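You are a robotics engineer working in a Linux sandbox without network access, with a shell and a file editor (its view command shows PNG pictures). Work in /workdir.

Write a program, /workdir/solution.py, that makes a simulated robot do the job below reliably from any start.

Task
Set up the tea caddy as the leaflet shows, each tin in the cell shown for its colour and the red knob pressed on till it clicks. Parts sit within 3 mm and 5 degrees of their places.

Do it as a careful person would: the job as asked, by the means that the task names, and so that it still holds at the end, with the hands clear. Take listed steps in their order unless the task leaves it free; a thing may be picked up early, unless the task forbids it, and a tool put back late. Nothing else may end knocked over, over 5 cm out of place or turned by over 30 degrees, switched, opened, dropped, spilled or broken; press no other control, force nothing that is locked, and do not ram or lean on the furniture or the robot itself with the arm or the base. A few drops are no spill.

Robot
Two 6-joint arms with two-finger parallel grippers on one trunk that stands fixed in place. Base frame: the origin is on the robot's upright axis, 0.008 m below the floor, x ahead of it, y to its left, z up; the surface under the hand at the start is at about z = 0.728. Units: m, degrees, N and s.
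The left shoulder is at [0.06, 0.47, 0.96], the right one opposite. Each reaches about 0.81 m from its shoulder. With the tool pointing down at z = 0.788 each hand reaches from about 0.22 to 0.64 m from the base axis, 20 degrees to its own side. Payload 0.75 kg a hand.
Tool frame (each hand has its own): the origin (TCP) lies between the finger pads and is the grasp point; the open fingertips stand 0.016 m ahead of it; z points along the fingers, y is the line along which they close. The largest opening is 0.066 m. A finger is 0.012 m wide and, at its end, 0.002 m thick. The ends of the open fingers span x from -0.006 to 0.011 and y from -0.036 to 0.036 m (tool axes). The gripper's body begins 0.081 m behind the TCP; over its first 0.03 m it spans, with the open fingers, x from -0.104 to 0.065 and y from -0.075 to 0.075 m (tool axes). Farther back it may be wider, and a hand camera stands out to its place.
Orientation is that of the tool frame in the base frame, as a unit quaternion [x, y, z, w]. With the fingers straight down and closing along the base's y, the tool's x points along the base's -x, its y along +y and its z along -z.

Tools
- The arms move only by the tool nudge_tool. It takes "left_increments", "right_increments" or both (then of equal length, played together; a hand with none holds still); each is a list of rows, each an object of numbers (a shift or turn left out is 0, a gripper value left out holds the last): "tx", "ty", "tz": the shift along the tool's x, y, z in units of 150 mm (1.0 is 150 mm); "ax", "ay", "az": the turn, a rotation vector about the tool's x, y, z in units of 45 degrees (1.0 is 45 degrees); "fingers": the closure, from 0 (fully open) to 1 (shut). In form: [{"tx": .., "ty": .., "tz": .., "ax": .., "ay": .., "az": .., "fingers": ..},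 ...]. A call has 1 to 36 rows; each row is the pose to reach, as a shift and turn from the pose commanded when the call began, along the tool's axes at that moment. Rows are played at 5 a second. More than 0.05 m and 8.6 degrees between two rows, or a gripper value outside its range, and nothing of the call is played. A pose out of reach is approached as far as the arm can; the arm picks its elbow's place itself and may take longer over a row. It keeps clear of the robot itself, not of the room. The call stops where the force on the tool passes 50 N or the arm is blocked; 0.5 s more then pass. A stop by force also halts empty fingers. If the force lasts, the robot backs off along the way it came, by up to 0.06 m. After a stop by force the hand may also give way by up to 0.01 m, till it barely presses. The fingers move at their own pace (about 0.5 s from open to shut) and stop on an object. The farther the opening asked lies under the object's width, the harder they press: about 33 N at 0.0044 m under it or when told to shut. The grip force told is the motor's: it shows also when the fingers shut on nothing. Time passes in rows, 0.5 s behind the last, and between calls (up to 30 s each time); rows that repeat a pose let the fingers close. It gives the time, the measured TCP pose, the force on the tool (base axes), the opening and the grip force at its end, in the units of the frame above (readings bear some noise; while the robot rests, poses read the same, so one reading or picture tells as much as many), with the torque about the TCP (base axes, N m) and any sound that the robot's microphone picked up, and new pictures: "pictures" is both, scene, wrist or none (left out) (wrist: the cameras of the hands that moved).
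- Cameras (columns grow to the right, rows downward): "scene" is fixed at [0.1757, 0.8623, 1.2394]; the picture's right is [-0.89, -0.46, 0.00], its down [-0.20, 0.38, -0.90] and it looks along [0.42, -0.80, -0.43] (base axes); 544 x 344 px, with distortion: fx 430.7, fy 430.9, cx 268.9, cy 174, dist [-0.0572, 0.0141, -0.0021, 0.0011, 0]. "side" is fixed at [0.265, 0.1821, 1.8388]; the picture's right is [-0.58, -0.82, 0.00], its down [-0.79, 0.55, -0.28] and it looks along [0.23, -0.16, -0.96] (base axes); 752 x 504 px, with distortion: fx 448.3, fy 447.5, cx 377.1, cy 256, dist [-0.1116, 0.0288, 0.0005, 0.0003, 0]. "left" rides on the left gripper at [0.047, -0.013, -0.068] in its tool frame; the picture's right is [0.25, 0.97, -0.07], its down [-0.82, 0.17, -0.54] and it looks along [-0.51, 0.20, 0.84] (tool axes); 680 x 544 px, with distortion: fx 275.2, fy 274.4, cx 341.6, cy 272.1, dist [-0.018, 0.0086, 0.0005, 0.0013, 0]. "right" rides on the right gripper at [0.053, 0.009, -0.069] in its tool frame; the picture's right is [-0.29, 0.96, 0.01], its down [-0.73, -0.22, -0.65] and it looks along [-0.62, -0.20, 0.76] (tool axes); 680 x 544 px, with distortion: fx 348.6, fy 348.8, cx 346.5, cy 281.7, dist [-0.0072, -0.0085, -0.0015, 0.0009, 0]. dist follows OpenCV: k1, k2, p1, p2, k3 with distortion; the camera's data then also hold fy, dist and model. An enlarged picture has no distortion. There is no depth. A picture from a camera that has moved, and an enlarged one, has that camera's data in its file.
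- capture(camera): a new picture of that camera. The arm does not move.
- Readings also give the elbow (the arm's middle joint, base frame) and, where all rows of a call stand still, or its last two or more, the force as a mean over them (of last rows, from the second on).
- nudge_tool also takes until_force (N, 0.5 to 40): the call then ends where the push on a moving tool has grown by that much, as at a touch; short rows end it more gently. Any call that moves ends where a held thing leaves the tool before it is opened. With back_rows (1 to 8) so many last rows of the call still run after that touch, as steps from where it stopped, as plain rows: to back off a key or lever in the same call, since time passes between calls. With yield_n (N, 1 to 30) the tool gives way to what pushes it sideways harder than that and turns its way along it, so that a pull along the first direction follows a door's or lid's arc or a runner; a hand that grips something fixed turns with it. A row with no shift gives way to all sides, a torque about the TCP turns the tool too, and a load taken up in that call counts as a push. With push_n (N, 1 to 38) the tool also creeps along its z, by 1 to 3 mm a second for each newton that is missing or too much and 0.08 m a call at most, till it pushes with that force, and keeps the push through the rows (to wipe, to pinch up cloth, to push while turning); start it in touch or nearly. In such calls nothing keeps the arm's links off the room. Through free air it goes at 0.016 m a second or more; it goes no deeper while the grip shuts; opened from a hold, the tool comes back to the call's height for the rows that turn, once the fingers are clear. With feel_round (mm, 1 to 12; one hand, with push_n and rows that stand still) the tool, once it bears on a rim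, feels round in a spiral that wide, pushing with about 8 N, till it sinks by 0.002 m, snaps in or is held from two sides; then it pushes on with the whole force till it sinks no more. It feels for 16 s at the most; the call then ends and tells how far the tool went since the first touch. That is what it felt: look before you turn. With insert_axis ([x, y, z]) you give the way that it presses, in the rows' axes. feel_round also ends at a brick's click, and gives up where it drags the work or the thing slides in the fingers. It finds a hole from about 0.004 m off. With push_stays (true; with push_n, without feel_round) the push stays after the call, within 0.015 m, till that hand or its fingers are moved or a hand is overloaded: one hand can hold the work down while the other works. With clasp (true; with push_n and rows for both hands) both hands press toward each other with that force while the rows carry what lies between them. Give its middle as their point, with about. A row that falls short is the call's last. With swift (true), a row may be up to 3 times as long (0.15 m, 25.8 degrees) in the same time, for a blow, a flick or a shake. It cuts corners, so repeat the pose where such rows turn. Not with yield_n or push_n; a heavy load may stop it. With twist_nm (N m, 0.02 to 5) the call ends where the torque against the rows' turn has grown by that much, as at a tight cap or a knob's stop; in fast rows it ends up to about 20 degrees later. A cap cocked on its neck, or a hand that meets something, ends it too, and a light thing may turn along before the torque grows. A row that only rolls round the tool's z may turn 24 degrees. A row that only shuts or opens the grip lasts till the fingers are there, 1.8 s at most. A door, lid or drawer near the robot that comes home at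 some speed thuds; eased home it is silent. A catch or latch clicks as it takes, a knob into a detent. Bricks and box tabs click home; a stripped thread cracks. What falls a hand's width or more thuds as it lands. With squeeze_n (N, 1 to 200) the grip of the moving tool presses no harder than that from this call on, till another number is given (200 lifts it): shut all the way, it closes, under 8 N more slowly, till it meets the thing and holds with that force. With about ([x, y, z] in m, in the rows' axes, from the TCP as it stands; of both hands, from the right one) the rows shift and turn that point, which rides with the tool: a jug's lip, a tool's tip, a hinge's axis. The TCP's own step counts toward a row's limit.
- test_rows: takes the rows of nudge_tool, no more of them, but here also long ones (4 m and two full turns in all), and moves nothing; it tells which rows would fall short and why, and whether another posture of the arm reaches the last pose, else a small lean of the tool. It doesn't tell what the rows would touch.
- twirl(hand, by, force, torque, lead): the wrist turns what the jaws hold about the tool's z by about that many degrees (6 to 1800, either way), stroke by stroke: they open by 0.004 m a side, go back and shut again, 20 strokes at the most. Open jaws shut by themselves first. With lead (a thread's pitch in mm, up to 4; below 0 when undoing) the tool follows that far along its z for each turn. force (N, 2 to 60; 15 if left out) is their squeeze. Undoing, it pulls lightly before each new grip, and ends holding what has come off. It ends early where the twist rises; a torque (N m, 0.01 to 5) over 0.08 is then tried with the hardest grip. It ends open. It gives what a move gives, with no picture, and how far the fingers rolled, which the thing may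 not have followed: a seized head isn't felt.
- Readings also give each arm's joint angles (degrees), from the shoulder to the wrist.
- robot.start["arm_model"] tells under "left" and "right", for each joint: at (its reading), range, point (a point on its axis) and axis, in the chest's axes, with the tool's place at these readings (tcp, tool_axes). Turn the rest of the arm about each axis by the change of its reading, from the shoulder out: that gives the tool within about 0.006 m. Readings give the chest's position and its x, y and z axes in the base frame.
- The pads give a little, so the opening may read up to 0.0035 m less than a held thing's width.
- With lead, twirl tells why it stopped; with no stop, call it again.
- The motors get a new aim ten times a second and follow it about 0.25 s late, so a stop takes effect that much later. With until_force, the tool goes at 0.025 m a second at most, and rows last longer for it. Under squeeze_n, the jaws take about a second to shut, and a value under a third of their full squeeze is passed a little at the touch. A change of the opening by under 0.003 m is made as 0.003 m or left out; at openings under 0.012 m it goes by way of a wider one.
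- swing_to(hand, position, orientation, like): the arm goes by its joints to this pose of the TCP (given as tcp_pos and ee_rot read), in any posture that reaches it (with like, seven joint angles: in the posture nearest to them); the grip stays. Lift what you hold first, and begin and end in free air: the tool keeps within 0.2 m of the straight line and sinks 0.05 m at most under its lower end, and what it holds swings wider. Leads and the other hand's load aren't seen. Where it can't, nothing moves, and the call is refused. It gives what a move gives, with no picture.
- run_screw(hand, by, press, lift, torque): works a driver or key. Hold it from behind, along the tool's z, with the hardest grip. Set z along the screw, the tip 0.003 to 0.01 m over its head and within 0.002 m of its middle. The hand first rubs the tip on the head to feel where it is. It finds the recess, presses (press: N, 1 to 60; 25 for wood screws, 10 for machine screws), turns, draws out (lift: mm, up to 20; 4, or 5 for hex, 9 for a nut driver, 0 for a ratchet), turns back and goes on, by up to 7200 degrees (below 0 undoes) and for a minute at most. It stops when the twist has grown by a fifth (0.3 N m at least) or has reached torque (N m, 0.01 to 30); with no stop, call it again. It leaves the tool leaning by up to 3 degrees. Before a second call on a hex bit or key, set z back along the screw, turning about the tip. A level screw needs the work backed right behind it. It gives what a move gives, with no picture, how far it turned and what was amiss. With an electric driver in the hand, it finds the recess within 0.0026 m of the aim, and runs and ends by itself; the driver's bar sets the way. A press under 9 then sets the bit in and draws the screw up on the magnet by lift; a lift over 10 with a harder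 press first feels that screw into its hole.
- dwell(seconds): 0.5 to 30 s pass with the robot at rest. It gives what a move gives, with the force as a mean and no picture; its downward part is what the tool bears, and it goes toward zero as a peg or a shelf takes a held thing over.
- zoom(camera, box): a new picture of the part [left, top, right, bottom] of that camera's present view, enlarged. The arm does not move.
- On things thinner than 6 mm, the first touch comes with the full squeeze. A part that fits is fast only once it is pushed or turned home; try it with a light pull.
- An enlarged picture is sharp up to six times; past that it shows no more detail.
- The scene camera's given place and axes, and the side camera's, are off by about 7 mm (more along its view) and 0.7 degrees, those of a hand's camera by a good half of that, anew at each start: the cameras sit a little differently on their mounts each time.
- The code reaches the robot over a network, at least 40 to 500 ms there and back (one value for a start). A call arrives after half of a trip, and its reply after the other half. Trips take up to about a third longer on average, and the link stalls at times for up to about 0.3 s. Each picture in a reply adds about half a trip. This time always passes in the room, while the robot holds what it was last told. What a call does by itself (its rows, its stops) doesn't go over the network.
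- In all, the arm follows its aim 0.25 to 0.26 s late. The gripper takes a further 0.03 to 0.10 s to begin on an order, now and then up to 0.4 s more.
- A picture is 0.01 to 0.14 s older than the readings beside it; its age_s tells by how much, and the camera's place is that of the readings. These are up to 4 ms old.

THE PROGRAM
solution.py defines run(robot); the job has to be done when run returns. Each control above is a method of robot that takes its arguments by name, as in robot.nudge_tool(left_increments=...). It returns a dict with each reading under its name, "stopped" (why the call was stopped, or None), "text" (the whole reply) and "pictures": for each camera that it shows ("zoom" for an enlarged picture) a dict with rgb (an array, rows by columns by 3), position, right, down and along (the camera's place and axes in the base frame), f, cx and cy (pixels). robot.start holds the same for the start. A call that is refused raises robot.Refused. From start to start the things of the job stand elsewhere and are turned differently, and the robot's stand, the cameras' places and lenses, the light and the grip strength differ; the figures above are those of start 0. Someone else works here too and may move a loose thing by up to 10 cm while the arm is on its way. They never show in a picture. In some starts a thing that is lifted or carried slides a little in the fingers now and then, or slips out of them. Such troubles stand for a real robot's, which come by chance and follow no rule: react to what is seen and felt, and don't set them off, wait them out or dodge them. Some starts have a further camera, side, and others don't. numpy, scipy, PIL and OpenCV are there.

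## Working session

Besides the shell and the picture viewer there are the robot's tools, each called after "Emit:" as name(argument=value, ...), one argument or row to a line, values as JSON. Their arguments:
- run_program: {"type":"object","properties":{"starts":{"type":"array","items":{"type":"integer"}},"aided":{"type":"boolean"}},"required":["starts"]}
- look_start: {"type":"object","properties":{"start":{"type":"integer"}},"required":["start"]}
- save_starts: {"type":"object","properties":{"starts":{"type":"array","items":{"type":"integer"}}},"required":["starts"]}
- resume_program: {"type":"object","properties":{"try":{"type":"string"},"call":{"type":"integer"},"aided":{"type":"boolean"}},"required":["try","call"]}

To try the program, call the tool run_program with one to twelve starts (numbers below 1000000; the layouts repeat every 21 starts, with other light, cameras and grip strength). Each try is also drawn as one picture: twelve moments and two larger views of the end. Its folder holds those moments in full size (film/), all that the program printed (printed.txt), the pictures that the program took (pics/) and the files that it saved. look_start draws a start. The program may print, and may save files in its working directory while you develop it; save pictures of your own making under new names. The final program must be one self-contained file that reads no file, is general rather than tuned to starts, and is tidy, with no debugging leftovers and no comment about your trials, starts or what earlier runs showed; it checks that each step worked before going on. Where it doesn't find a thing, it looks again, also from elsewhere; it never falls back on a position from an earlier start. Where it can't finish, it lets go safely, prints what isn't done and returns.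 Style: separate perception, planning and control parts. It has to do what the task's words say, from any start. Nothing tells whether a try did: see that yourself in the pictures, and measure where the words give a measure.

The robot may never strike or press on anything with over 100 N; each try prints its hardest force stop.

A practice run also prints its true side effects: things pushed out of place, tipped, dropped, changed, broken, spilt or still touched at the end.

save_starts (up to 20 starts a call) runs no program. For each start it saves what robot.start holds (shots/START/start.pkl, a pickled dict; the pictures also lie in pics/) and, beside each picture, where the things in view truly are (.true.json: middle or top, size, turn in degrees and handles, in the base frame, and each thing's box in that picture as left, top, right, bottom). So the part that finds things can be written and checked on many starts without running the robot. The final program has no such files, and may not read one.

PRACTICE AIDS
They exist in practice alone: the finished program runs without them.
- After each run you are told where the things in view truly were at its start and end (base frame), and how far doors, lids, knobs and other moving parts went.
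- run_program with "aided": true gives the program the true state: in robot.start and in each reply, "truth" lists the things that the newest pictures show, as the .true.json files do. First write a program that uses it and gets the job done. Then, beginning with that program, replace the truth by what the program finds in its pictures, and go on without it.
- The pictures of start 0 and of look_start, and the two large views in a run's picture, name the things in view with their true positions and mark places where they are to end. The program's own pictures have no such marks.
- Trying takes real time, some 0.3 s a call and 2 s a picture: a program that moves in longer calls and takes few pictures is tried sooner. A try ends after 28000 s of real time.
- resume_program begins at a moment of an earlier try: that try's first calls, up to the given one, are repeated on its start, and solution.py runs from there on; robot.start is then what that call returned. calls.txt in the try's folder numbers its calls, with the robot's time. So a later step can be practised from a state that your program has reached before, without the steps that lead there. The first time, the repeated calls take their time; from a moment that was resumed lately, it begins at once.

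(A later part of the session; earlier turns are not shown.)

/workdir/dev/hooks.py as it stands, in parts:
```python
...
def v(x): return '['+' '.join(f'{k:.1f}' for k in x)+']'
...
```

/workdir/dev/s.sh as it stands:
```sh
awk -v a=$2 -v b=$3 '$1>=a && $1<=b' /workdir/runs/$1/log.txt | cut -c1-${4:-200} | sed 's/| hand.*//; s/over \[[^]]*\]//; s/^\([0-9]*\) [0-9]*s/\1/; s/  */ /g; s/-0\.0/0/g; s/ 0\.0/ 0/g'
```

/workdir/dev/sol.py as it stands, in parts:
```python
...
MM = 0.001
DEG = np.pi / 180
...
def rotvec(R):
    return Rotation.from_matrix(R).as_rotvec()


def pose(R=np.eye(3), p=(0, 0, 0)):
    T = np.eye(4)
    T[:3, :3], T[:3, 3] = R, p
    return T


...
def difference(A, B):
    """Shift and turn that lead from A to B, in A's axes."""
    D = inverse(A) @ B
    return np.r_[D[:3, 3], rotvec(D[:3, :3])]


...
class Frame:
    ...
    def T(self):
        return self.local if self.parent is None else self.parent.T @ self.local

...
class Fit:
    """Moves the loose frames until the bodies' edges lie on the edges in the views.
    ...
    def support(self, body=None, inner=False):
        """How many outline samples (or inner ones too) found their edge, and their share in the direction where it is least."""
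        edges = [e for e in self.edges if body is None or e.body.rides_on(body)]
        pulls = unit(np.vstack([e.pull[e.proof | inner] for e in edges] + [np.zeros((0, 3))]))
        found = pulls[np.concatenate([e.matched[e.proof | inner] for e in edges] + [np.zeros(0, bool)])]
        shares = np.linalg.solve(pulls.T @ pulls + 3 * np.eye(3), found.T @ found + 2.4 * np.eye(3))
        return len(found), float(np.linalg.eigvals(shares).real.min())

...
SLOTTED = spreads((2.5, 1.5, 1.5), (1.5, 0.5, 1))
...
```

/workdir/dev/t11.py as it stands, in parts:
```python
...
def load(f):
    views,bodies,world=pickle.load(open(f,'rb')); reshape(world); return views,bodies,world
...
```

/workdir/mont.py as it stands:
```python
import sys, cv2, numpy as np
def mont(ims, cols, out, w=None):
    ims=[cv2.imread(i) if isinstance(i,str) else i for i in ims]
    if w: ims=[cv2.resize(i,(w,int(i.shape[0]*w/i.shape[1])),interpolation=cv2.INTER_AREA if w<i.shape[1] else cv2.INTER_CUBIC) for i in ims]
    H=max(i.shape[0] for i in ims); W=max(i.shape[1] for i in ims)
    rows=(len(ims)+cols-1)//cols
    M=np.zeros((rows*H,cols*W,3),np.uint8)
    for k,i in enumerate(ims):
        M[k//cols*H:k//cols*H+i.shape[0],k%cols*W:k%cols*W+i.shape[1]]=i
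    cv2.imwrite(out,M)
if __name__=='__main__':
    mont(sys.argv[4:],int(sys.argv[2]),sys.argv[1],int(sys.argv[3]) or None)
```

```bash
cd /workdir/runs/039_start249 && python3 ../../mont.py ../../v/a.jpg 2 680 fit_0334.jpg fit_0343.jpg && python3 ../../mont.py ../../v/b.jpg 1 1800 fit_0359.jpg loc_0341.jpg; ls | grep -E "pkl" | tr '\n' ' '; bash ../../dev/s.sh 039_start249 262 300 150
```

```text
ck_300.1_174.pkl ck_351.3_211.pkl ck_414.9_261.pkl ck_513.0_314.pkl ck_77.6_35.pkl dump_0113.pkl gone_0120.pkl loc_0120.pkl loc_0277.pkl loc_0341.pkl shots.pkl world.pkl 262 . move_by l 4 [325.5 78.0 834.6] w 12.7 F [1.2 -1.2 -2.0]
264 . travel l 44 [629.6 379.9 855.0] w 12.7 F [-6.8 0.7 -0.5]
265 fit size_up | long divider 126 0.80 [1.4 -2.1 -0.6 -2.2 -0.1 -0.3] 
266 . settle l 2 [629.2 378.2 853.3] w 12.7 F [-7.3 1.1 -0.7]
266 settle 1 [0.3 -0.1 2.2] [0.5 0.2 -0.2]
267 . settle l 16 [630.2 378.7 780.9] w 11.5 F [-12.7 1.3 19.1]
268 . settle l 4 [631.5 378.5 781.1] w 11.2 F [-5.4 0.6 22.4]
269 PRINT 269 Trouble: something is in the left hand's way. settle<reach_for<pick<fetch<slot
269 RECOVER long divider
270 . move_by l 10 [630.3 378.2 846.5] w 12.7 F [0.3 -0.2 -2.4]
270 REVIEW long divider
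271 . travel r 19 [334.7 -335.4 1071.0] w 65.7 F [2.8 0.9 1.2]
271 WATCH left
272 . travel l 11 [638.2 484.1 995.7] w 66.0 F [7.4 2.7 0.5]
273 WATCH left
274 . travel l 18 [547.0 293.9 1018.0] w 66.0 F [6.2 -1.6 1.7]
275 WATCH left
276 . travel l 8 [528.4 415.3 1007.0] w 66.0 F [4.3 1.0 0.1]
277 gone [] of 1
277 found long divider [633.3 354.8 721.6] [-0.1 -0.3 -86.1]
277 SLOT_IN long divider
278 . travel l 12 [632.8 373.2 850.3] w 13.0 F [-8.0 0.5 -0.6]
279 fit size_up | long divider 130 0.80 [0.3 -0.6 -0.1 -1.8 0 -0.2] 
280 . settle l 2 [633.4 374.7 851.4] w 13.0 F [-8.7 1.3 -0.4]
280 settle 1 [0.9 -2.3 1.4] [0.2 -0.1 -0.3]
281 . settle l 16 [630.5 376.9 764.5] w 13.0 F [-3.2 0.8 0.5]
282 . settle l 2 [631.8 377.5 764.7] w 13.0 F [-7.2 1.3 1.3]
282 settle 2 [-0.8 0.5 -0.4] [-0.1 0.1 -0.2]
283 fit reach_for | long divider 85 0.80 [-0.3 0.2 0.1 1.1 0.1 0.2] 
284 . settle l 2 [631.3 379.0 762.8] w 13.0 F [8.6 -1.2 -1.3]
285 . settle l 2 [631.3 378.4 762.8] w 13.0 F [8.3 -0.5 -1.5]
286 . settle l 2 [631.9 378.1 764.1] w 13.0 F [6.7 -0.7 -2.1]
287 . settle l 2 [631.4 378.0 764.7] w 13.0 F [-3.4 0.5 0.4]
287 settle 4 [-0.6 0.8 -0.5] [-0.1 -0.2 0.3]
287 TAKE left long divider
288 . grip l 2 [631.6 378.0 764.7] w 3.7 F [-4.2 1.1 0.4]
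289 . move_by l 12 [629.8 376.9 848.9] w 3.7 F [-0.5 0 -2.8]
290 . travel l 25 [291.3 35.9 935.3] w 3.7 F [0.3 -1.0 0.8]
290 WATCH right
291 . travel r 24 [420.8 -51.1 874.2] w 65.7 F [-5.0 -2.9 1.1]
293 fit track_held | caddy 366 0.86 [0.9 -0.1 0 0 0 0] | long divider 56 0.80 [-0.8 0.1 0.1 0.3 0.3 -0.1] 
294 . settle l 21 [294.4 36.2 821.0] w 3.7 F [1.0 -1.0 0.3]
294 settle 1 [0.6 -0.2 0.7] [0 -0.1 0]
296 fit track_held | caddy 315 0.86 [-0.5 0 0 0 0 -0.1] | long divider 126 0.81 [0.2 0 0.1 0 0 0] 
297 . settle l 2 [293.8 37.9 816.3] w 3.7 F [1.0 -0.7 1.4]
298 . settle l 2 [294.2 39.2 814.2] w 3.7 F [0.0 -0.6 0.4]
299 . settle l 2 [293.6 37.8 815.1] w 3.7 F [-1.8 3.5 -0.7]
299 settle 3 [-0.3 0.6 -0.6] [-0.2 -0.1 0]
300 . feed l 2 [293.4 37.6 810.1] w 3.7 F [1.0 -1.3 0.7]
```

View /workdir/v/a.jpg

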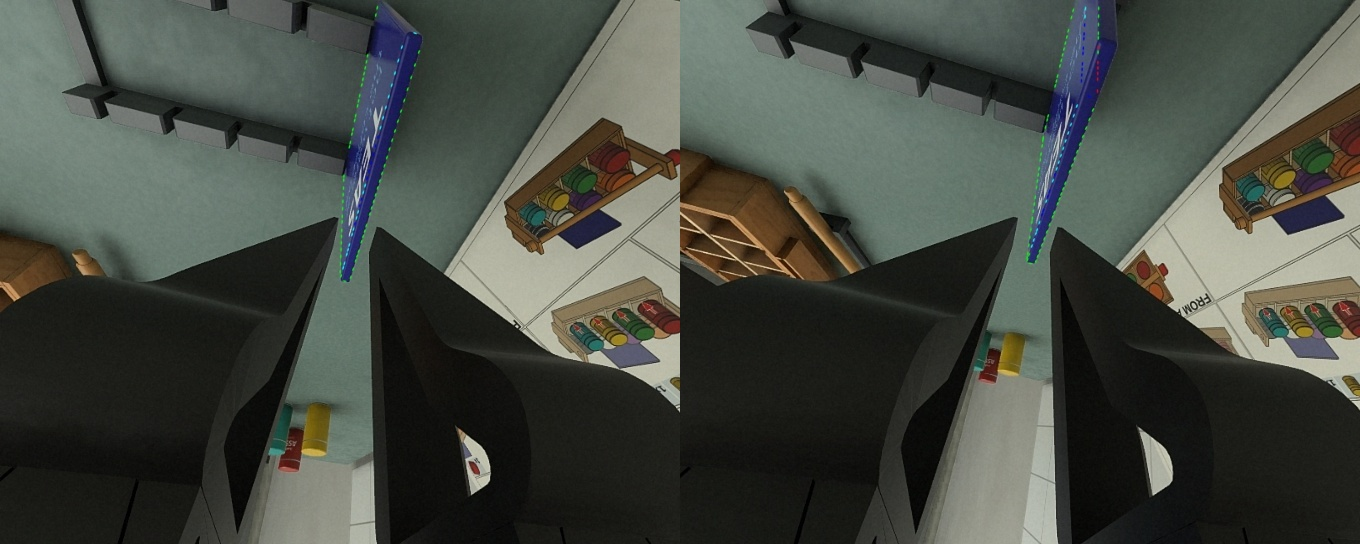

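View /workdir/v/b.jpg

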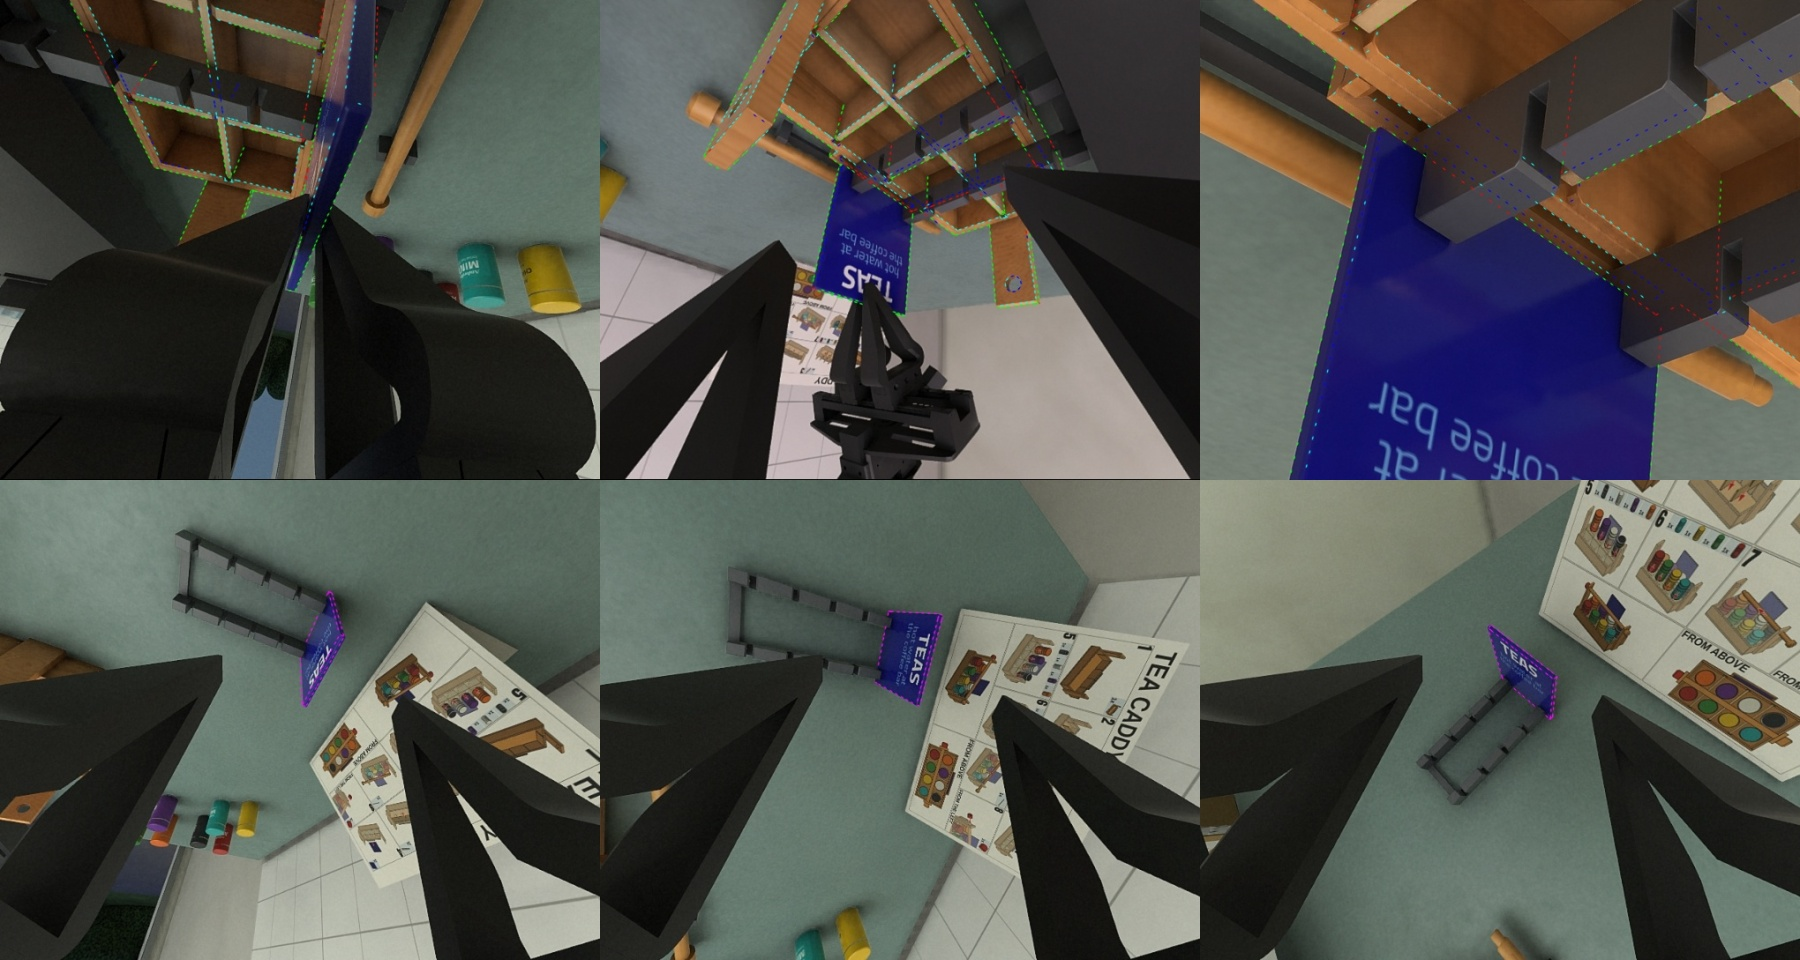

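```bash
cd /workdir/runs/039_start249 && cat > /workdir/dev/t62.py <<'E'
from hooks import *
import sys
for f in sys.argv[1:]:
    views,b,w,c=pickle.load(open(f,'rb'))
    for p in w.plates:
        if p.parent is w.rack:
            before=p.local
            fit=Fit([(x,p) for x in views],w.known,{p:SLOTTED*1.5})
            print(f,p.name,v(difference(pose(),before)/U),'->',v(difference(pose(),p.local)/U),fit.support())
    print('rack',v(w.rack.p/MM),v(rotvec(w.rack.T[:3,:3])/DEG))
E
cd /workdir/dev; python3 t62.py ../runs/039_start249/loc_0277.pkl ../runs/039_start249/loc_0341.pkl; cd ../runs/039_start249; ls fit_02[0-6]*; python3 ../../mont.py ../../v/a.jpg 2 680 fit_0265.jpg fit_0279.jpg; cat ../../src/c_parts.py
```

```text
../runs/039_start249/loc_0277.pkl long divider [6.1 39.4 7.7 0.1 -0.3 -0.4] -> [6.3 39.5 7.6 0.1 -0.4 -0.4] (217, 0.8334044669862866)
../runs/039_start249/loc_0277.pkl card [-0.1 79.6 8.0 -0.1 0.0 -0.0] -> [0.9 79.8 7.3 -0.0 -0.2 0.0] (152, 0.9515026991033149)
rack [593.6 357.9 713.9] [-0.0 0.0 -85.7]
../runs/039_start249/loc_0341.pkl card [-0.1 79.4 7.1 -3.1 -0.2 0.2] -> [0.0 79.8 6.4 -3.0 -0.2 0.4] (102, 0.7200174100291654)
rack [555.6 364.0 713.9] [-0.0 0.1 -85.8]
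fit_0204.jpg
fit_0210.jpg
fit_0214.jpg
fit_0218.jpg
fit_0226.jpg
fit_0230.jpg
fit_0254.jpg
fit_0260.jpg
fit_0265.jpg


# The caddy's x runs to the robot's right and its y to the back. Plates stand on their x axis.
LENGTH, WIDTH, RIM, FLOOR, POST, POST_TOP, HOLE = 137.9, 72.8, 55.0, 7.8, 10.0, 156.8, 135.1
PITCH, POCKET, POCKET_FLOOR = 65.0, 76.0, 30.0
PLATE, DIVIDER_HEIGHT, CARD_HEIGHT, SLOT_PITCH, SLOT_FLOOR = 5.0, 44.0, 115.0, 40.0, 8.0
TIN_RADIUS, TIN_HEIGHT = 23.8, 85.0
ROD_LENGTH, ROD_RADIUS, ROD_HEAD, ROD_STUB, ROD_AXIS = 329.0, 8.0, 20.0, 12.0, 25.0
KNOB_RADIUS, KNOB_HEIGHT = 14.0, 21.8


def caddy_shape(wall=5.9, liner=10.2, groove=3.25):
    boxes = [(-LENGTH, LENGTH, -WIDTH, WIDTH, 0, FLOOR), (-58, 58, 79.2, 84.7, POCKET_FLOOR, RIM),
             (-58, 58, WIDTH, 84.7, POCKET_FLOOR - 5, POCKET_FLOOR)]
    ribs = [-LENGTH + wall - groove, -PITCH, 0, PITCH, LENGTH - wall + groove]
    for s in (-1, 1):
        boxes += [(-LENGTH, LENGTH, s * (WIDTH - wall), s * WIDTH, FLOOR, RIM),
                  (s * (LENGTH - wall), s * LENGTH, wall - WIDTH, WIDTH - wall, FLOOR, RIM),
                  (s * LENGTH, s * (LENGTH + POST), -21.9, 21.9, 0, POST_TOP),
                  (s * 51, s * 58, WIDTH, 79.2, POCKET_FLOOR, RIM)]
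        boxes += [(a + groove, b - groove, s * (WIDTH - liner), s * (WIDTH - wall), FLOOR, RIM)
                  for a, b in zip(ribs, ribs[1:])]
        boxes += [(s * (LENGTH - liner), s * (LENGTH - wall), t * groove, t * (WIDTH - liner), FLOOR, RIM)
                  for t in (-1, 1)]
    shape = Blocks(boxes)
    for x in (-LENGTH - POST, -LENGTH, LENGTH, LENGTH + POST):
        shape.add_hole((x, 0, HOLE), 8.6)
    return shape


def plate_shape(length, height, notches=(), notch_z=(0, 0)):
    t, ends = PLATE / 2, [-length / 2 - 3, *notches, length / 2 + 3]
    whole = (notch_z[1], height) if notch_z[0] == 0 else (0, notch_z[0])
    teeth = [(a + 3, b - 3, -t, t, *notch_z) for a, b in zip(ends, ends[1:]) if notches]
    return Blocks([(-length / 2, length / 2, -t, t, *whole)] + teeth)


CADDY = caddy_shape()
SHORT = plate_shape(131.5, DIVIDER_HEIGHT, [0], (22, DIVIDER_HEIGHT))
LONG = plate_shape(261.5, DIVIDER_HEIGHT, [-PITCH, 0, PITCH], (0, 22))
CARD = plate_shape(100, CARD_HEIGHT)
RACK = Blocks([(s * 29, s * 41, max(y + 3, -100), min(y + 37, 100), SLOT_FLOOR, 28) for s in (-1, 1) for y in range(-120, 81, 40)]
              + [(s * 29, s * 41, -100, 100, 0, SLOT_FLOOR) for s in (-1, 1)]
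              + [(-29, 29, s * 88.5, s * 100, 0, SLOT_FLOOR) for s in (-1, 1)])
REST = Blocks([(s * 85, s * 97, -18, 18, 0, 16) for s in (-1, 1)] + [(-85, 85, -6, 6, 0, 5)]
              + [(s * 85, s * 97, t * 9, t * 18, 16, 24) for s in (-1, 1) for t in (-1, 1)])
TIN = Turned([[(TIN_RADIUS, 2.5), (TIN_RADIUS, TIN_HEIGHT - 1.5), (TIN_RADIUS - 1.5, TIN_HEIGHT)]])
TIN.add_band(TIN_RADIUS + 0.2, 65.7, 67.5)
ROD = Turned([[(10, 0), (14, 4), (14, ROD_HEAD)],
              [(ROD_RADIUS, ROD_HEAD), (ROD_RADIUS, ROD_LENGTH - ROD_STUB - 3), (6, ROD_LENGTH - ROD_STUB)],
              [(5.5, ROD_LENGTH - ROD_STUB), (5.5, ROD_LENGTH - 1.5), (4.2, ROD_LENGTH)]])
KNOB = Turned([[(KNOB_RADIUS, 0), (KNOB_RADIUS, KNOB_HEIGHT - 4), (10, KNOB_HEIGHT)]], spacing=2.0)
KNOB.add_bore(6)

# The gripper in tool axes; a finger's y counts outward from its pad.
PINCH = np.array([3.3, 0, 14]) * MM
FINGER_END = np.array([(-1.8, 0.2, 16.2), (8.4, 0.2, 16.2), (8.4, 1.9, 16.2), (-1.8, 1.9, 16.2),
                       (-14, 3.3, -24), (20.7, 3.3, -24), (17, 18.4, -24), (-10.4, 18.4, -24)])
FINGER_ROOT = np.array([(-22, 5, -44), (27, 5, -44), (24, 26, -44), (-18, 26, -44),
                        (-20, 5, -75), (25, 5, -75), (23, 26, -75), (-16, 26, -75)])
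FINGERS = [Shape([FINGER_END * (1, s, 1), np.vstack([FINGER_END[4:], FINGER_ROOT]) * (1, s, 1)],
                 lines=[(0, 1), (1, 2), (2, 3), (3, 0), (0, 4), (1, 5), (2, 6), (3, 7)]) for s in (-1, 1)]
LINKS = [Blocks([(-32, 32, -45, 45, 0, 330)], 50), Blocks([(-25, 25, -45, 45, 0, 315)], 50)]
OPENING = 66 * MM
TRUNK = Blocks([(-100, 175, -600, 600, 700, 845), (-100, 60, -70, 70, 835, 1600)]
               + [(-40, 150, s * 380, s * 560, 835, 1000) for s in (-1, 1)], 500)


def palm_shape(lens):
    x, y, z = lens / MM
    return Blocks([(-24, 30, -75, 75, -99, -75), (-28, 28, -30, 30, -215, -99), (-108, -28, -23, 23, -140, -98),
                   (30, x + 20, y - 15, y + 15, z - 22, z + 6)], 500)
```

View /workdir/v/a.jpg

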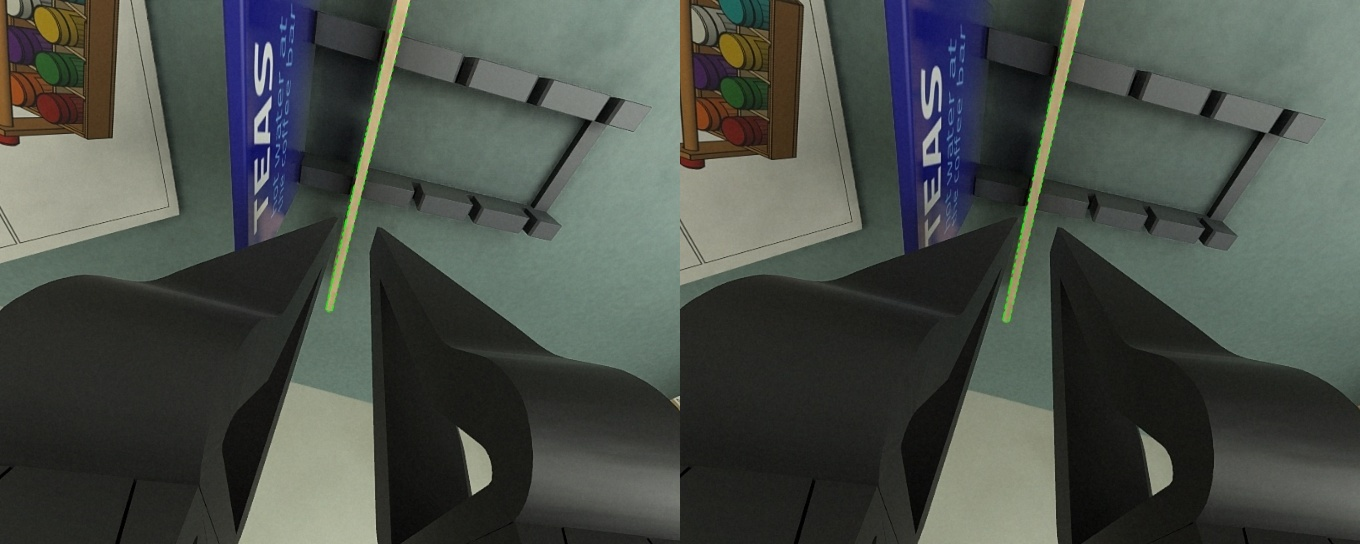

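```bash
cd /workdir; bash dev/s.sh 039_start244 36 66 150; echo; bash dev/s.sh 039_start238 722 750 170;  sed -n 120,174p src/b_shapes.py
```

```text
36 . travel l 16 [602.9 96.2 888.4] w 34.0 F [-4.7 3.5 0]
37 fit size_up | caddy 93 0.82 [-0.6 -0.1 0.3 0 -0.1 0.1] 
38 . settle l 2 [606.5 100.9 887.2] w 34.0 F [3.4 -2.7 -0.9]
38 settle 1 [1.5 1.6 -1.5] [-0.1 0 0]
39 . settle l 10 [633.1 84.0 846.0] w 34.0 F [-6.9 3.8 1.4]
40 . settle l 2 [633.0 86.0 840.6] w 34.0 F [2.2 -1.5 0.9]
41 . settle l 2 [635.0 83.7 848.7] w 34.0 F [-4.0 2.1 -0.9]
42 . settle l 2 [631.1 87.5 834.4] w 34.0 F [4.0 -2.3 -0.8]
43 PRINT 43 Trouble: something is in the left hand's way. settle<reach_for<carry<bring_cad
43 RECOVER short divider
44 . move_by l 9 [600.1 104.4 879.8] w 34.0 F [5.1 -4.3 -1.0]
44 REVIEW short divider
45 . travel r 2 [341.7 -330.3 1049.5] w 48.0 F [-1.9 -1.2 -0.4]
45 WATCH left
46 . travel l 13 [378.0 278.1 1011.2] w 66.0 F [2.1 -2.1 -0.6]
47 WATCH left
48 . travel l 9 [394.9 403.7 1005.6] w 66.0 F [3.3 0.1 -0.9]
49 WATCH left
50 . travel l 8 [500.2 441.9 993.0] w 66.0 F [-6.1 -1.1 -0.5]
51 gone [] of 2
51 found short divider [469.5 318.7 719.7] [0.2 -0.3 -103.6]
51 CARRY caddy
52 . travel l 21 [600.7 94.3 889.0] w 34.0 F [0.7 -0.8 1.8]
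53 fit size_up | caddy 102 0.84 [-0.1 0.5 0.2 0 0 0] 
54 . settle l 3 [604.2 100.3 886.8] w 34.0 F [4.9 -3.9 -1.2]
55 . settle l 2 [603.6 101.1 883.8] w 34.0 F [3.0 -2.3 -1.1]
56 . settle l 2 [606.9 99.4 890.9] w 34.0 F [-0.1 0.2 -2.2]
56 settle 3 [1.2 0.3 2.0] [0.1 -0.1 0.1]
57 . settle l 11 [634.0 84.7 844.5] w 34.0 F [-5.8 4.7 0.7]
57 settle 1 [0.0 -0.6 0.7] [0.1 -0.3 0]
58 fit reach_for | caddy 80 0.83 [0 0 0.1 0 0 0] 
58 settle 0 [0.1 -0.7 0.2] [0.1 -0.3 0]
59 . travel r 11 [513.1 -173.6 903.9] w 34.0 F [-4.6 -2.9 -0.3]
60 fit size_up | caddy 82 0.84 [0.9 -0.2 -0.1 -0.1 0.2 -0.1] 
61 . settle r 3 [513.6 -177.8 895.1] w 34.0 F [-0.7 -0.8 0]
62 . settle r 2 [512.3 -177.8 893.2] w 34.0 F [5.2 3.5 -1.1]
63 . settle r 3 [514.9 -177.4 897.1] w 34.0 F [0.0 0.6 -2.7]
63 settle 3 [0.1 0.1 -2.2] [0.1 0 0]
64 . settle r 10 [514.6 -179.3 844.6] w 34.0 F [0.4 1.0 0.4]
64 settle 1 [-0.2 -1.7 0.3] [0.1 0.1 0.3]
65 fit reach_for | caddy 88 0.88 [-0.5 0.5 0 0 0 0] 
66 . settle r 2 [517.0 -177.7 844.6] w 34.0 F [-3.7 -3.6 0.6]

722 fit track_held | caddy 308 0.88 [0.6 -0.3 0 0 0 0] | knob 82 0.40 [-0.4 -0.1 0.4 -0.2 0.1 0] 
722 fit track_held | caddy 309 0.88 [0.7 -0.4 0.2 0 0 0] | knob 81 0.40 [-0.4 0 0.4 -0.2 0.1 0] 
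723 . settle l 5 [273.5 213.5 840.1] w 25.1 F [-1.0 0.7 1.2]
724 . settle l 2 [277.4 211.1 844.9] w 25.1 F [-0.3 0.8 -1.9]
725 . settle l 2 [274.8 211.3 840.3] w 25.1 F [2.0 -0.7 2.0]
726 . settle l 2 [275.2 211.2 842.8] w 25.1 F [0.7 -1.6 -3.0]
726 settle 4 [-0.1 -0.4 0] [0 0.2 0.3]
729 fit track_held | caddy 268 0.82 [-0.4 0.1 0 0 0 -0.1] | knob 87 0.41 [0.0 0 -0.2 0 0.1 0] 
729 fit track_held | caddy 269 0.82 [-0.4 0.1 0 0 0 -0.1] | knob 86 0.41 [0.0 0 -0.2 -0.1 0.1 0] 
729 TOUCH right rod
730 . travel r 26 [281.7 -187.6 833.3] w 65.9 F [-1.2 -0.6 1.4]
731 fit touch | caddy 167 0.90 [0.2 0.2 0 0 0 0.1] | rod 3 0.80 [0 0 -0.4 0 0 0] 
732 . grip r 2 [281.9 -187.4 831.4] w 8.0 F [-0.8 -0.4 2.6]
733 . settle r 7 [281.4 -155.5 836.1] w 8.0 F [-0.6 -0.6 -2.3]
734 . settle r 2 [280.1 -154.5 835.4] w 8.0 F [1.5 0.4 -2.9]
734 settle 2 [0.6 0.4 -0.5] [0.1 0 -0.1]
735 . feed r 2 [279.8 -151.9 835.1] w 8.0 F [1.4 0.2 -2.5]
735 feed 1 [0.4 0 -0.8]
735 SLIP_ON
736 fit track_held | caddy 75 0.53 [-1.4 -1.0 0 0 0 -0.5] | rod 0 0.80 [0.0 0 0 0 0 0] | knob 20 0.36 [0 0 -0.1 0 0 0] 
736 fit track_held | caddy 76 0.53 [-2.0 -2.0 0.1 0 0 -0.8] | rod 0 0.80 [0.0 0 0 0 0 0] | knob 19 0.36 [0 0 -0.1 -0.1 0.1 0] 
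736 fit trial | knob 20 0.41 [0.5 -0.4 -3.5 2.3 -3.2 -0.1] 
736 fit trial | knob 18 0.53 [-3.5 0.7 -3.7 -2.1 1.8 0.1] 
736 fit trial | knob 17 0.50 [-7.9 0.1 -16.0 0.9 1.1 -0.1] 
736 fit trial | knob 2 0.13 [4.7 -0.1 -4.0 1.1 0.9 -0.1] 
736 fit trial | knob 23 0.53 [-2.5 0.4 -4.6 -2.9 1.0 0.2] 
736 fit trial | knob 26 0.53 [-4.2 -0.1 -17.1 0.6 0.5 0] 
736 fit trial | knob 1 09 [2.7 0.1 -3.8 -0.3 -0.2 0] 
736 fit trial | knob 18 0.45 [-0.7 0.1 -3.1 0.9 5.7 -0.1] 
736 fit trial | knob 18 0.50 [0.7 -0.1 -17.1 0.3 -2.7 0] 
736 fit trial | knob 5 07 [-7.7 -0.8 -2.7 -0.6 1.0 0.1] 
736 fit trial | knob 16 0.41 [1.4 -0.1 -3.4 0.2 -4.3 0] 
736 fit trial | knob 18 0.45 [5.5 -0.2 -15.5 0.8 -8.0 -0.1] 
736 fit trial | knob 3 07 [-6.6 -0.2 -2.3 0.4 -1.1 0] 
736 fit trial | knob 12 0.30 [-0.5 -0.8 -3.7 0.9 3.2 0] 
736 fit trial | knob 13 0.30 [6.7 -1.5 -9.9 1.6 0.9 -0.1] 
736 fit trial | knob 1 09 [-0.7 -0.6 -2.2 0.7 1.6 0] 
736 fit trial | knob 20 0.41 [0.5 -0.4 -3.5 2.3 -3.2 -0.1] 
736 fit trial | knob 15 0.27 [8.2 -1.5 -8.2 0.9 -2.4 0] 
736 fit trial | knob 1 09 [-0.1 -0.4 -3.8 0.5 -0.5 0] 
736 fit trial | knob 15 0.36 [3.3 -0.1 -5.8 1.6 -7.8 -0.1] 
736 fit trial | knob 16 0.43 [11.2 -0.6 -6.2 -0.5 -9.0 0] 
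736 fit trial | knob 2 08 [2.4 -0.3 -2.6 0.3 0.9 0] 
736 fit trial | knob 16 0.32 [6.2 0.3 -8.1 0 1.2 0] 
736 fit trial | knob 16 0.48 [15.5 0 -8.4 0.6 -8.9 0] 
736 fit trial | knob 2 09 [1.0 0 -2.0 0.2 2.7 0] 
736 fit trial | knob 10 0.19 [7.5 0.1 -6.2 0.2 0.7 0] 
736 fit trial | knob 13 0.27 [16.5 -0.8 -5.7 -0.6 1.9 0.1] 
736 fit trial | knob 3 0.11 [0.1 0 -0.9 0.4 1.7 0] 
736 fit trial | knob 14 0.35 [5.6 1.0 -1.6 0.6 -1.8 -0.1] 
736 fit trial | knob 14 0.45 [10.9 -0.1 1.1 0.1 4.6 0] 
736 fit trial | knob 2 0.10 [-0.9 -0.1 -1.7 -0.3 -1.0 0] 
736 fit trial | knob 11 0.20 [5.8 -0.1 -1.6 0.1 -2.4 0] 
736 fit trial | knob 11 0.31 [9.0 -0.2 4.3 0.1 -2.7 0] 
736 fit trial | knob 1 0.13 [1.4 0.2 5.5 1.1 -1.3 -0.1] 
736 fit track_held | caddy 73 0.51 [-1.4 -0.9 0 0 0 -0.5] | rod 0 0.80 [0.0 0 0 0 0 0] | knob 26 0.57 [-0.1 0 -0.2 0 0 0] 
736 fit track_held | caddy 76 0.53 [-2.0 -1.9 0.1 0 0 -0.7] | rod 0 0.80 [0.0 0 0 0 0 0] | knob 26 0.56 [-0.3 0 -0.3 0.1 0 0] 
736 PRINT 736 Trouble: the knob has swivelled in the fingers. track_held<slip_on<fit_knob
736 RECOVER knob
737 . move_by r 6 [280.8 -184.5 834.0] w 8.0 F [1.8 0.9 0.9]
738 . move_by l 4 [276.0 230.6 843.1] w 25.1 F [2.0 -0.7 -3.2]
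738 FIT_KNOB
739 . travel l 12 [267.9 231.9 861.3] w 25.1 F [0.2 0.8 -2.6]
739 WATCH right
740 . travel r 34 [193.4 107.5 936.6] w 65.9 F [0.8 1.2 1.3]
743 fit track_held | caddy 293 0.82 [1.3 1.2 0 0 0 0.4] | knob 28 09 [3.4 -0.9 3.4 -0.9 0.4 0.8] 
743 fit track_held | caddy 295 0.81 [1.3 1.4 -0.1 0 0 0.5] | knob 45 0.31 [7.3 -2.9 9.0 -2.1 11.9 2.3] 
743 fit trial | knob 41 0.16 [6.2 -1.8 5.8 -1.3 -2.6 1.6] 
743 fit trial | knob 10 09 [2.2 1.5 7.9 1.6 3.9 -1.2] 
743 fit trial | knob 41 0.27 [8.4 -2.3 5.2 -3.3 -9.3 1.7] 
743 fit trial | knob 26 0.22 [13.0 -1.5 -5.2 -2.9 -12.9 0.8] 
743 fit trial | knob 27 0.19 [3.6 -1.6 10.9 -1.3 17.2 1.2] 
743 fit trial | knob 22 0.16 [9.7 -0.3 5.7 0.9 3.5 0.4] 
743 fit trial | knob 16 0.10 [7.8 -1.9 0.1 -3.2 -8.9 1.3] 
743 fit trial | knob 38 0.22 [2.4 -1.9 9.6 -1.1 12.8 1.6] 
743 fit trial | knob 33 08 [8.5 -2.0 4.7 -0.6 11.5 1.7] 
743 fit trial | knob 24 08 [7.4 -0.9 -1.0 -1.3 8.2 0.4] 
743 fit trial | knob 40 0.23 [4.2 -1.9 8.3 -1.9 3.8 1.5] 
743 fit trial | knob 31 0.11 [9.2 -1.8 4.2 -1.7 3.5 1.3] 
743 fit trial | knob 23 09 [10.6 -0.8 -1.3 -1.2 -0.4 0.3] 
743 fit trial | knob 42 0.25 [5.0 -2.0 7.0 -1.7 0.8 1.7] 
743 fit trial | knob 28 09 [10.1 -1.1 3.5 -0.7 2.1 0.9] 
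743 fit trial | knob 30 0.13 [14.0 -0.6 -1.0 -0.2 -5.2 0.4] 
743 fit trial | knob 41 0.16 [6.2 -1.8 5.8 -1.3 -2.6 1.6] 
743 fit trial | knob 31 0.11 [10.4 -1.0 2.4 -1.6 0.2 0.6] 
743 fit trial | knob 8 04 [6.2 -0.4 7.5 -0.2 -3.1 0.4] 
743 fit trial | knob 27 09 [5.3 -0.9 1.3 -0.8 -3.5 0.8] 
743 fit trial | knob 37 0.12 [12.0 -0.4 0.7 -0.2 -7.1 0.3] 
743 fit trial | knob 10 05 [3.3 -1.2 7.0 -1.1 2.1 1.0] 
743 fit trial | knob 32 0.12 [7.5 -0.9 0.8 -0.6 -1.4 0.7] 
743 fit trial | knob 5 05 [-0.2 -0.2 4.9 -0.2 3.2 0.2] 
743 fit trial | knob 8 04 [5.4 -0.6 6.7 -0.6 -1.9 0.5] 
743 fit trial | knob 22 0.10 [7.8 -0.9 -0.4 0.2 2.5 0.9] 
743 fit trial | knob 5 05 [0.3 -0.4 3.7 -0.1 1.7 0.4] 
743 fit trial | knob 6 05 [6.1 -0.5 7.0 -0.3 0.7 0.4] 
743 fit trial | knob 29 06 [10.9 -1.8 0.6 -1.6 -5.6 1.4] 
743 fit trial | knob 7 05 [0.7 -1.2 2.4 -0.9 2.2 1.1] 
743 fit trial | knob 6 05 [6.0 -0.6 8.1 -0.4 0.3 0.5] 
743 fit trial | knob 13 09 [1.5 1.1 0.2 0.9 0.2 -0.9] 
743 fit trial | knob 6 05 [3.7 0.4 -0.1 0.6 -1.6 -0.3] 
743 fit trial | knob 8 06 [7.4 0.6 6.7 0.9 -0.5 -0.5] 
743 fit track_held | caddy 293 0.82 [1.3 1.2 0 0 0 0.4] | knob 28 09 [3.4 -0.9 3.4 -0.9 0.4 0.8] 
743 fit track_held | caddy 295 0.81 [1.3 1.4 -0.1 0 0 0.5] | knob 45 0.31 [7.3 -2.9 9.0 -2.1 11.9 2.3] 
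743 PRINT 743 Trouble: the knob isn't where it was expected. track<track_held<align<fit_knob
743 RECOVER knob
743 FIT_KNOB
744 . travel l 2 [267.9 234.5 858.3] w 25.1 F [0.6 -2.1 0.3]
744 WATCH right
745 . travel r 2 [192.8 108.3 934.9] w 65.9 F [0.1 1.1 1.4]
748 fit track_held | caddy 284 0.80 [1.0 1.2 0 0 0 0.4] | knob 28 0.10 [2.8 -1.0 2.9 -0.9 -0.4 0.9] 
748 fit track_held | caddy 289 0.81 [0.9 1.5 -0.1 0 0 0.5] | knob 46 0.29 [8.5 -2.6 8.9 -4.2 2.1 1.6] 
748 fit trial | knob 34 0.10 [5.4 -1.7 5.0 -1.9 -2.9 1.3] 
748 fit trial | knob 16 0.12 [3.8 1.6 8.2 2.4 6.8 -1.2] 
748 fit trial | knob 42 0.31 [9.8 -2.5 4.7 -3.0 -11.8 2.0] 
748 fit trial | knob 23 0.16 [12.8 -1.2 -3.7 -0.8 -12.5 1.0] 
748 fit trial | knob 21 07 [3.3 -0.5 9.3 -0.1 12.3 0.4] 
748 fit trial | knob 30 0.22 [9.7 -0.8 7.2 -2.2 2.1 0.3] 
748 fit trial | knob 16 09 [7.1 -1.0 1.1 -1.4 -1.2 0.6] 
748 fit trial | knob 41 0.25 [2.0 -1.9 9.5 -1.0 13.9 1.6] 
748 fit trial | knob 33 0.11 [9.0 -2.2 4.8 -1.7 11.1 1.6] 
748 fit trial | knob 19 08 [7.3 -1.0 -0.8 0 4.6 0.9] 
748 fit trial | knob 36 0.18 [3.4 -2.2 8.2 -3.1 6.8 1.5] 
748 fit trial | knob 33 0.10 [11.2 -1.9 4.9 -0.8 2.5 1.7] 
748 fit trial | knob 24 09 [10.8 -1.0 -1.1 -1.4 0 0.5] 
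748 fit trial | knob 44 0.22 [4.0 -2.2 6.7 -3.0 4.2 1.6] 
748 fit trial | knob 23 0.11 [7.4 -1.0 1.9 -2.0 1.6 0.5] 
748 fit trial | knob 17 06 [10.4 0.4 -3.1 -0.2 0.6 -0.7] 
748 fit trial | knob 34 0.10 [5.4 -1.7 5.0 -1.9 -2.9 1.3] 
748 fit trial | knob 28 0.12 [10.0 -0.9 1.9 -1.1 -1.9 0.6] 
748 fit trial | knob 13 05 [5.0 -0.4 7.5 -0.3 -0.8 0.3] 
748 fit trial | knob 31 09 [7.8 -2.5 5.5 -3.4 -0.2 1.8] 
748 fit trial | knob 29 0.12 [11.8 -0.4 0.7 0.1 -3.7 0.3] 
748 fit trial | knob 15 06 [6.0 -0.8 7.0 -0.2 0.4 0.8] 
748 fit trial | knob 30 09 [7.9 -0.8 0.9 -0.2 -4.0 0.7] 
748 fit trial | knob 8 07 [4.9 0.5 5.4 0.6 1.7 -0.5] 
748 fit trial | knob 5 05 [5.1 0 1.5 0.4 -1.0 0] 
748 fit trial | knob 20 07 [7.5 -1.3 1.0 0 4.6 1.2] 
748 fit trial | knob 7 07 [2.7 0.1 4.1 0 0 -0.1] 
748 fit trial | knob 1 05 [5.5 -0.2 -3.1 -0.2 -2.4 0.1] 
748 fit trial | knob 11 0.10 [0.9 0.5 2.2 0.6 1.1 -0.4] 
748 fit trial | knob 9 0.11 [3.3 -0.3 2.6 -0.1 -0.1 0.2] 
748 fit trial | knob 10 0.11 [8.4 -0.2 7.5 -0.3 0.7 0] 
748 fit trial | knob 12 06 [0.6 0.4 3.1 0.7 3.7 -0.3] 
748 fit trial | knob 9 07 [5.6 0.2 1.8 -0.4 -1.0 -0.3] 
748 fit trial | knob 4 04 [5.0 -0.4 6.9 -0.1 -0.5 0.4] 
748 fit track_held | caddy 284 0.80 [1.0 1.2 0 0 0 0.4] | knob 28 0.10 [2.8 -1.0 2.9 -0.9 -0.4 0.9] 
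748 fit track_held | caddy 289 0.81 [0.9 1.5 -0.1 0 0 0.5] | knob 46 0.29 [8.5 -2.6 8.9 -4.2 2.1 1.6] 
748 PRINT 748 Trouble: the knob isn't where it was expected. track<track_held<align<fit_knob
748 RECOVER knob
749 . travel l 15 [333.4 338.6 1073.9] w 25.1 F [1.0 0.6 -2.4]
750 . travel r 22 [343.4 -330.4 1049.2] w 65.9 F [4.0 1.3 1.2]
750 PARK
    def edge_samples(self, eye):
        samples = [self.edges]
        for profile in self.sections:
            steps = np.diff(np.vstack([(0, profile[0, 1]), profile, (0, profile[-1, 1])]), axis=0)
            normals = unit(np.c_[steps[:, 1], -steps[:, 0]])
            for k, (r, z) in enumerate(profile):
                angle = np.linspace(0, 2 * np.pi, int(2 * np.pi * r / self.spacing) + 6, endpoint=False)[:, None]
                radial = np.cos(angle) * X + np.sin(angle) * Y
                points = r * radial + z * Z
                below, above = (n[0] * radial + n[1] * Z for n in normals[k:k + 2])
                seen = (((eye - points) * below).sum(1) > 0) | (((eye - points) * above).sum(1) > 0)
                samples.append(np.stack([points, np.cross(Z, radial), unit(below + above)], 1)[seen])
            for (r, z0), (r1, z1) in zip(profile, profile[1:]):
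                if r == r1 and norm(eye[:2]) > 1.02 * r:
                    for side in (-1, 1):
                        out = turn(Z * (np.arctan2(eye[1], eye[0]) + side * np.arccos(r / norm(eye[:2])))) @ X
                        heights = np.arange(z0 + self.spacing / 2, z1, self.spacing)
                        samples.append(np.reshape([(r * out + z * Z, Z, out) for z in heights], (-1, 3, 3)))
        return np.vstack(samples)


class Body(Frame):
    def __init__(self, name, shape, colour, local, scale=1.0, parent=None):
        super().__init__(local, parent)
        self.name, self.shape, self.colour, self.scale = name, shape, colour, scale
        self.lost = False

    @property
    def upright(self):
        return self.T[2, 2] > 0.9

    @property
    def middle(self):
        return self.outside(self.shape.centre)

    def flipped(self, T):
        """The pose T with the body turned upside down about its middle."""
        middle = shift(self.shape.centre * self.scale)
        return T @ middle @ pose(turn(X * np.pi)) @ inverse(middle)

    def copy_at(self, local, parent=None):
        return Body(self.name, self.shape, self.colour, local, self.scale, parent)

    def at(self, x, y, z):
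        """The point with these nominal coordinates (mm), in the base frame."""
        return apply(self.T, np.array([x, y, z]) * MM * self.scale)

    def outside(self, points):
        return apply(self.T, np.asarray(points) * self.scale)

    def inside(self, points):
        return apply(inverse(self.T), points) / self.scale

    def distance(self, points):
        return self.shape.distance(self.inside(points)) * self.scale
```

```bash
cd /workdir/runs/039_start238; python3 ../../mont.py ../../v/a.jpg 1 1700 fit_0729.jpg fit_0743.jpg; ls dump*; sed -i 's/^\(.*\)$/\1/' ../../dev/s.sh; cat ../../dev/s.sh; bash ../../dev/s.sh 039_start238 705 721 150 | grep -v trial
```

```text
dump_0289.pkl
dump_0736.pkl
dump_0743.pkl
dump_0748.pkl
dump_0752.pkl
awk -v a=$2 -v b=$3 '$1>=a && $1<=b' /workdir/runs/$1/log.txt | cut -c1-${4:-200} | sed 's/| hand.*//; s/over \[[^]]*\]//; s/^\([0-9]*\) [0-9]*s/\1/; s/  */ /g; s/-0\.0/0/g; s/ 0\.0/ 0/g'
706 fit size_up | knob 92 0.85 [0.9 -0.7 -0.3 0 -0.1 0] 
706 settle 0 [-0.8 0.5 0.8] [-0.2 0.3 -0.2]
707 . settle l 9 [478.9 8.0 732.3] w 50.4 F [-5.3 5.6 1.7]
708 . settle l 2 [478.4 8.2 732.0] w 50.4 F [3.5 -3.8 -0.8]
709 . settle l 2 [478.0 10.1 732.0] w 50.4 F [5.4 -5.4 -1.6]
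710 . settle l 2 [480.8 8.2 737.1] w 50.4 F [-0.7 1.1 -1.2]
711 . settle l 2 [479.5 8.7 734.8] w 50.4 F [6.3 -5.0 -2.5]
711 settle 5 [0.5 -0.4 0.8] [-0.1 0.2 -0.4]
712 fit reach_for | knob 52 0.86 [0 0 0 0 0 0] 
713 . settle l 2 [478.6 8.5 732.9] w 50.4 F [-5.1 6.4 1.6]
714 . settle l 2 [478.9 9.3 733.4] w 50.4 F [6.0 -5.7 -1.1]
714 settle 2 [-0.2 0.3 -0.6] [-0.1 -0.2 0.2]
714 TAKE left knob
715 . grip l 2 [479.1 9.0 733.4] w 25.1 F [4.8 -5.2 0.2]
716 . move_by l 7 [477.8 11.1 775.0] w 25.1 F [2.6 -0.8 -2.3]
718 . travel l 49 [272.0 232.1 841.2] w 25.1 F [-0.7 0 1.5]
718 WATCH right
719 . travel r 20 [231.3 106.6 952.8] w 65.9 F [-2.8 -5.8 -1.1]
```

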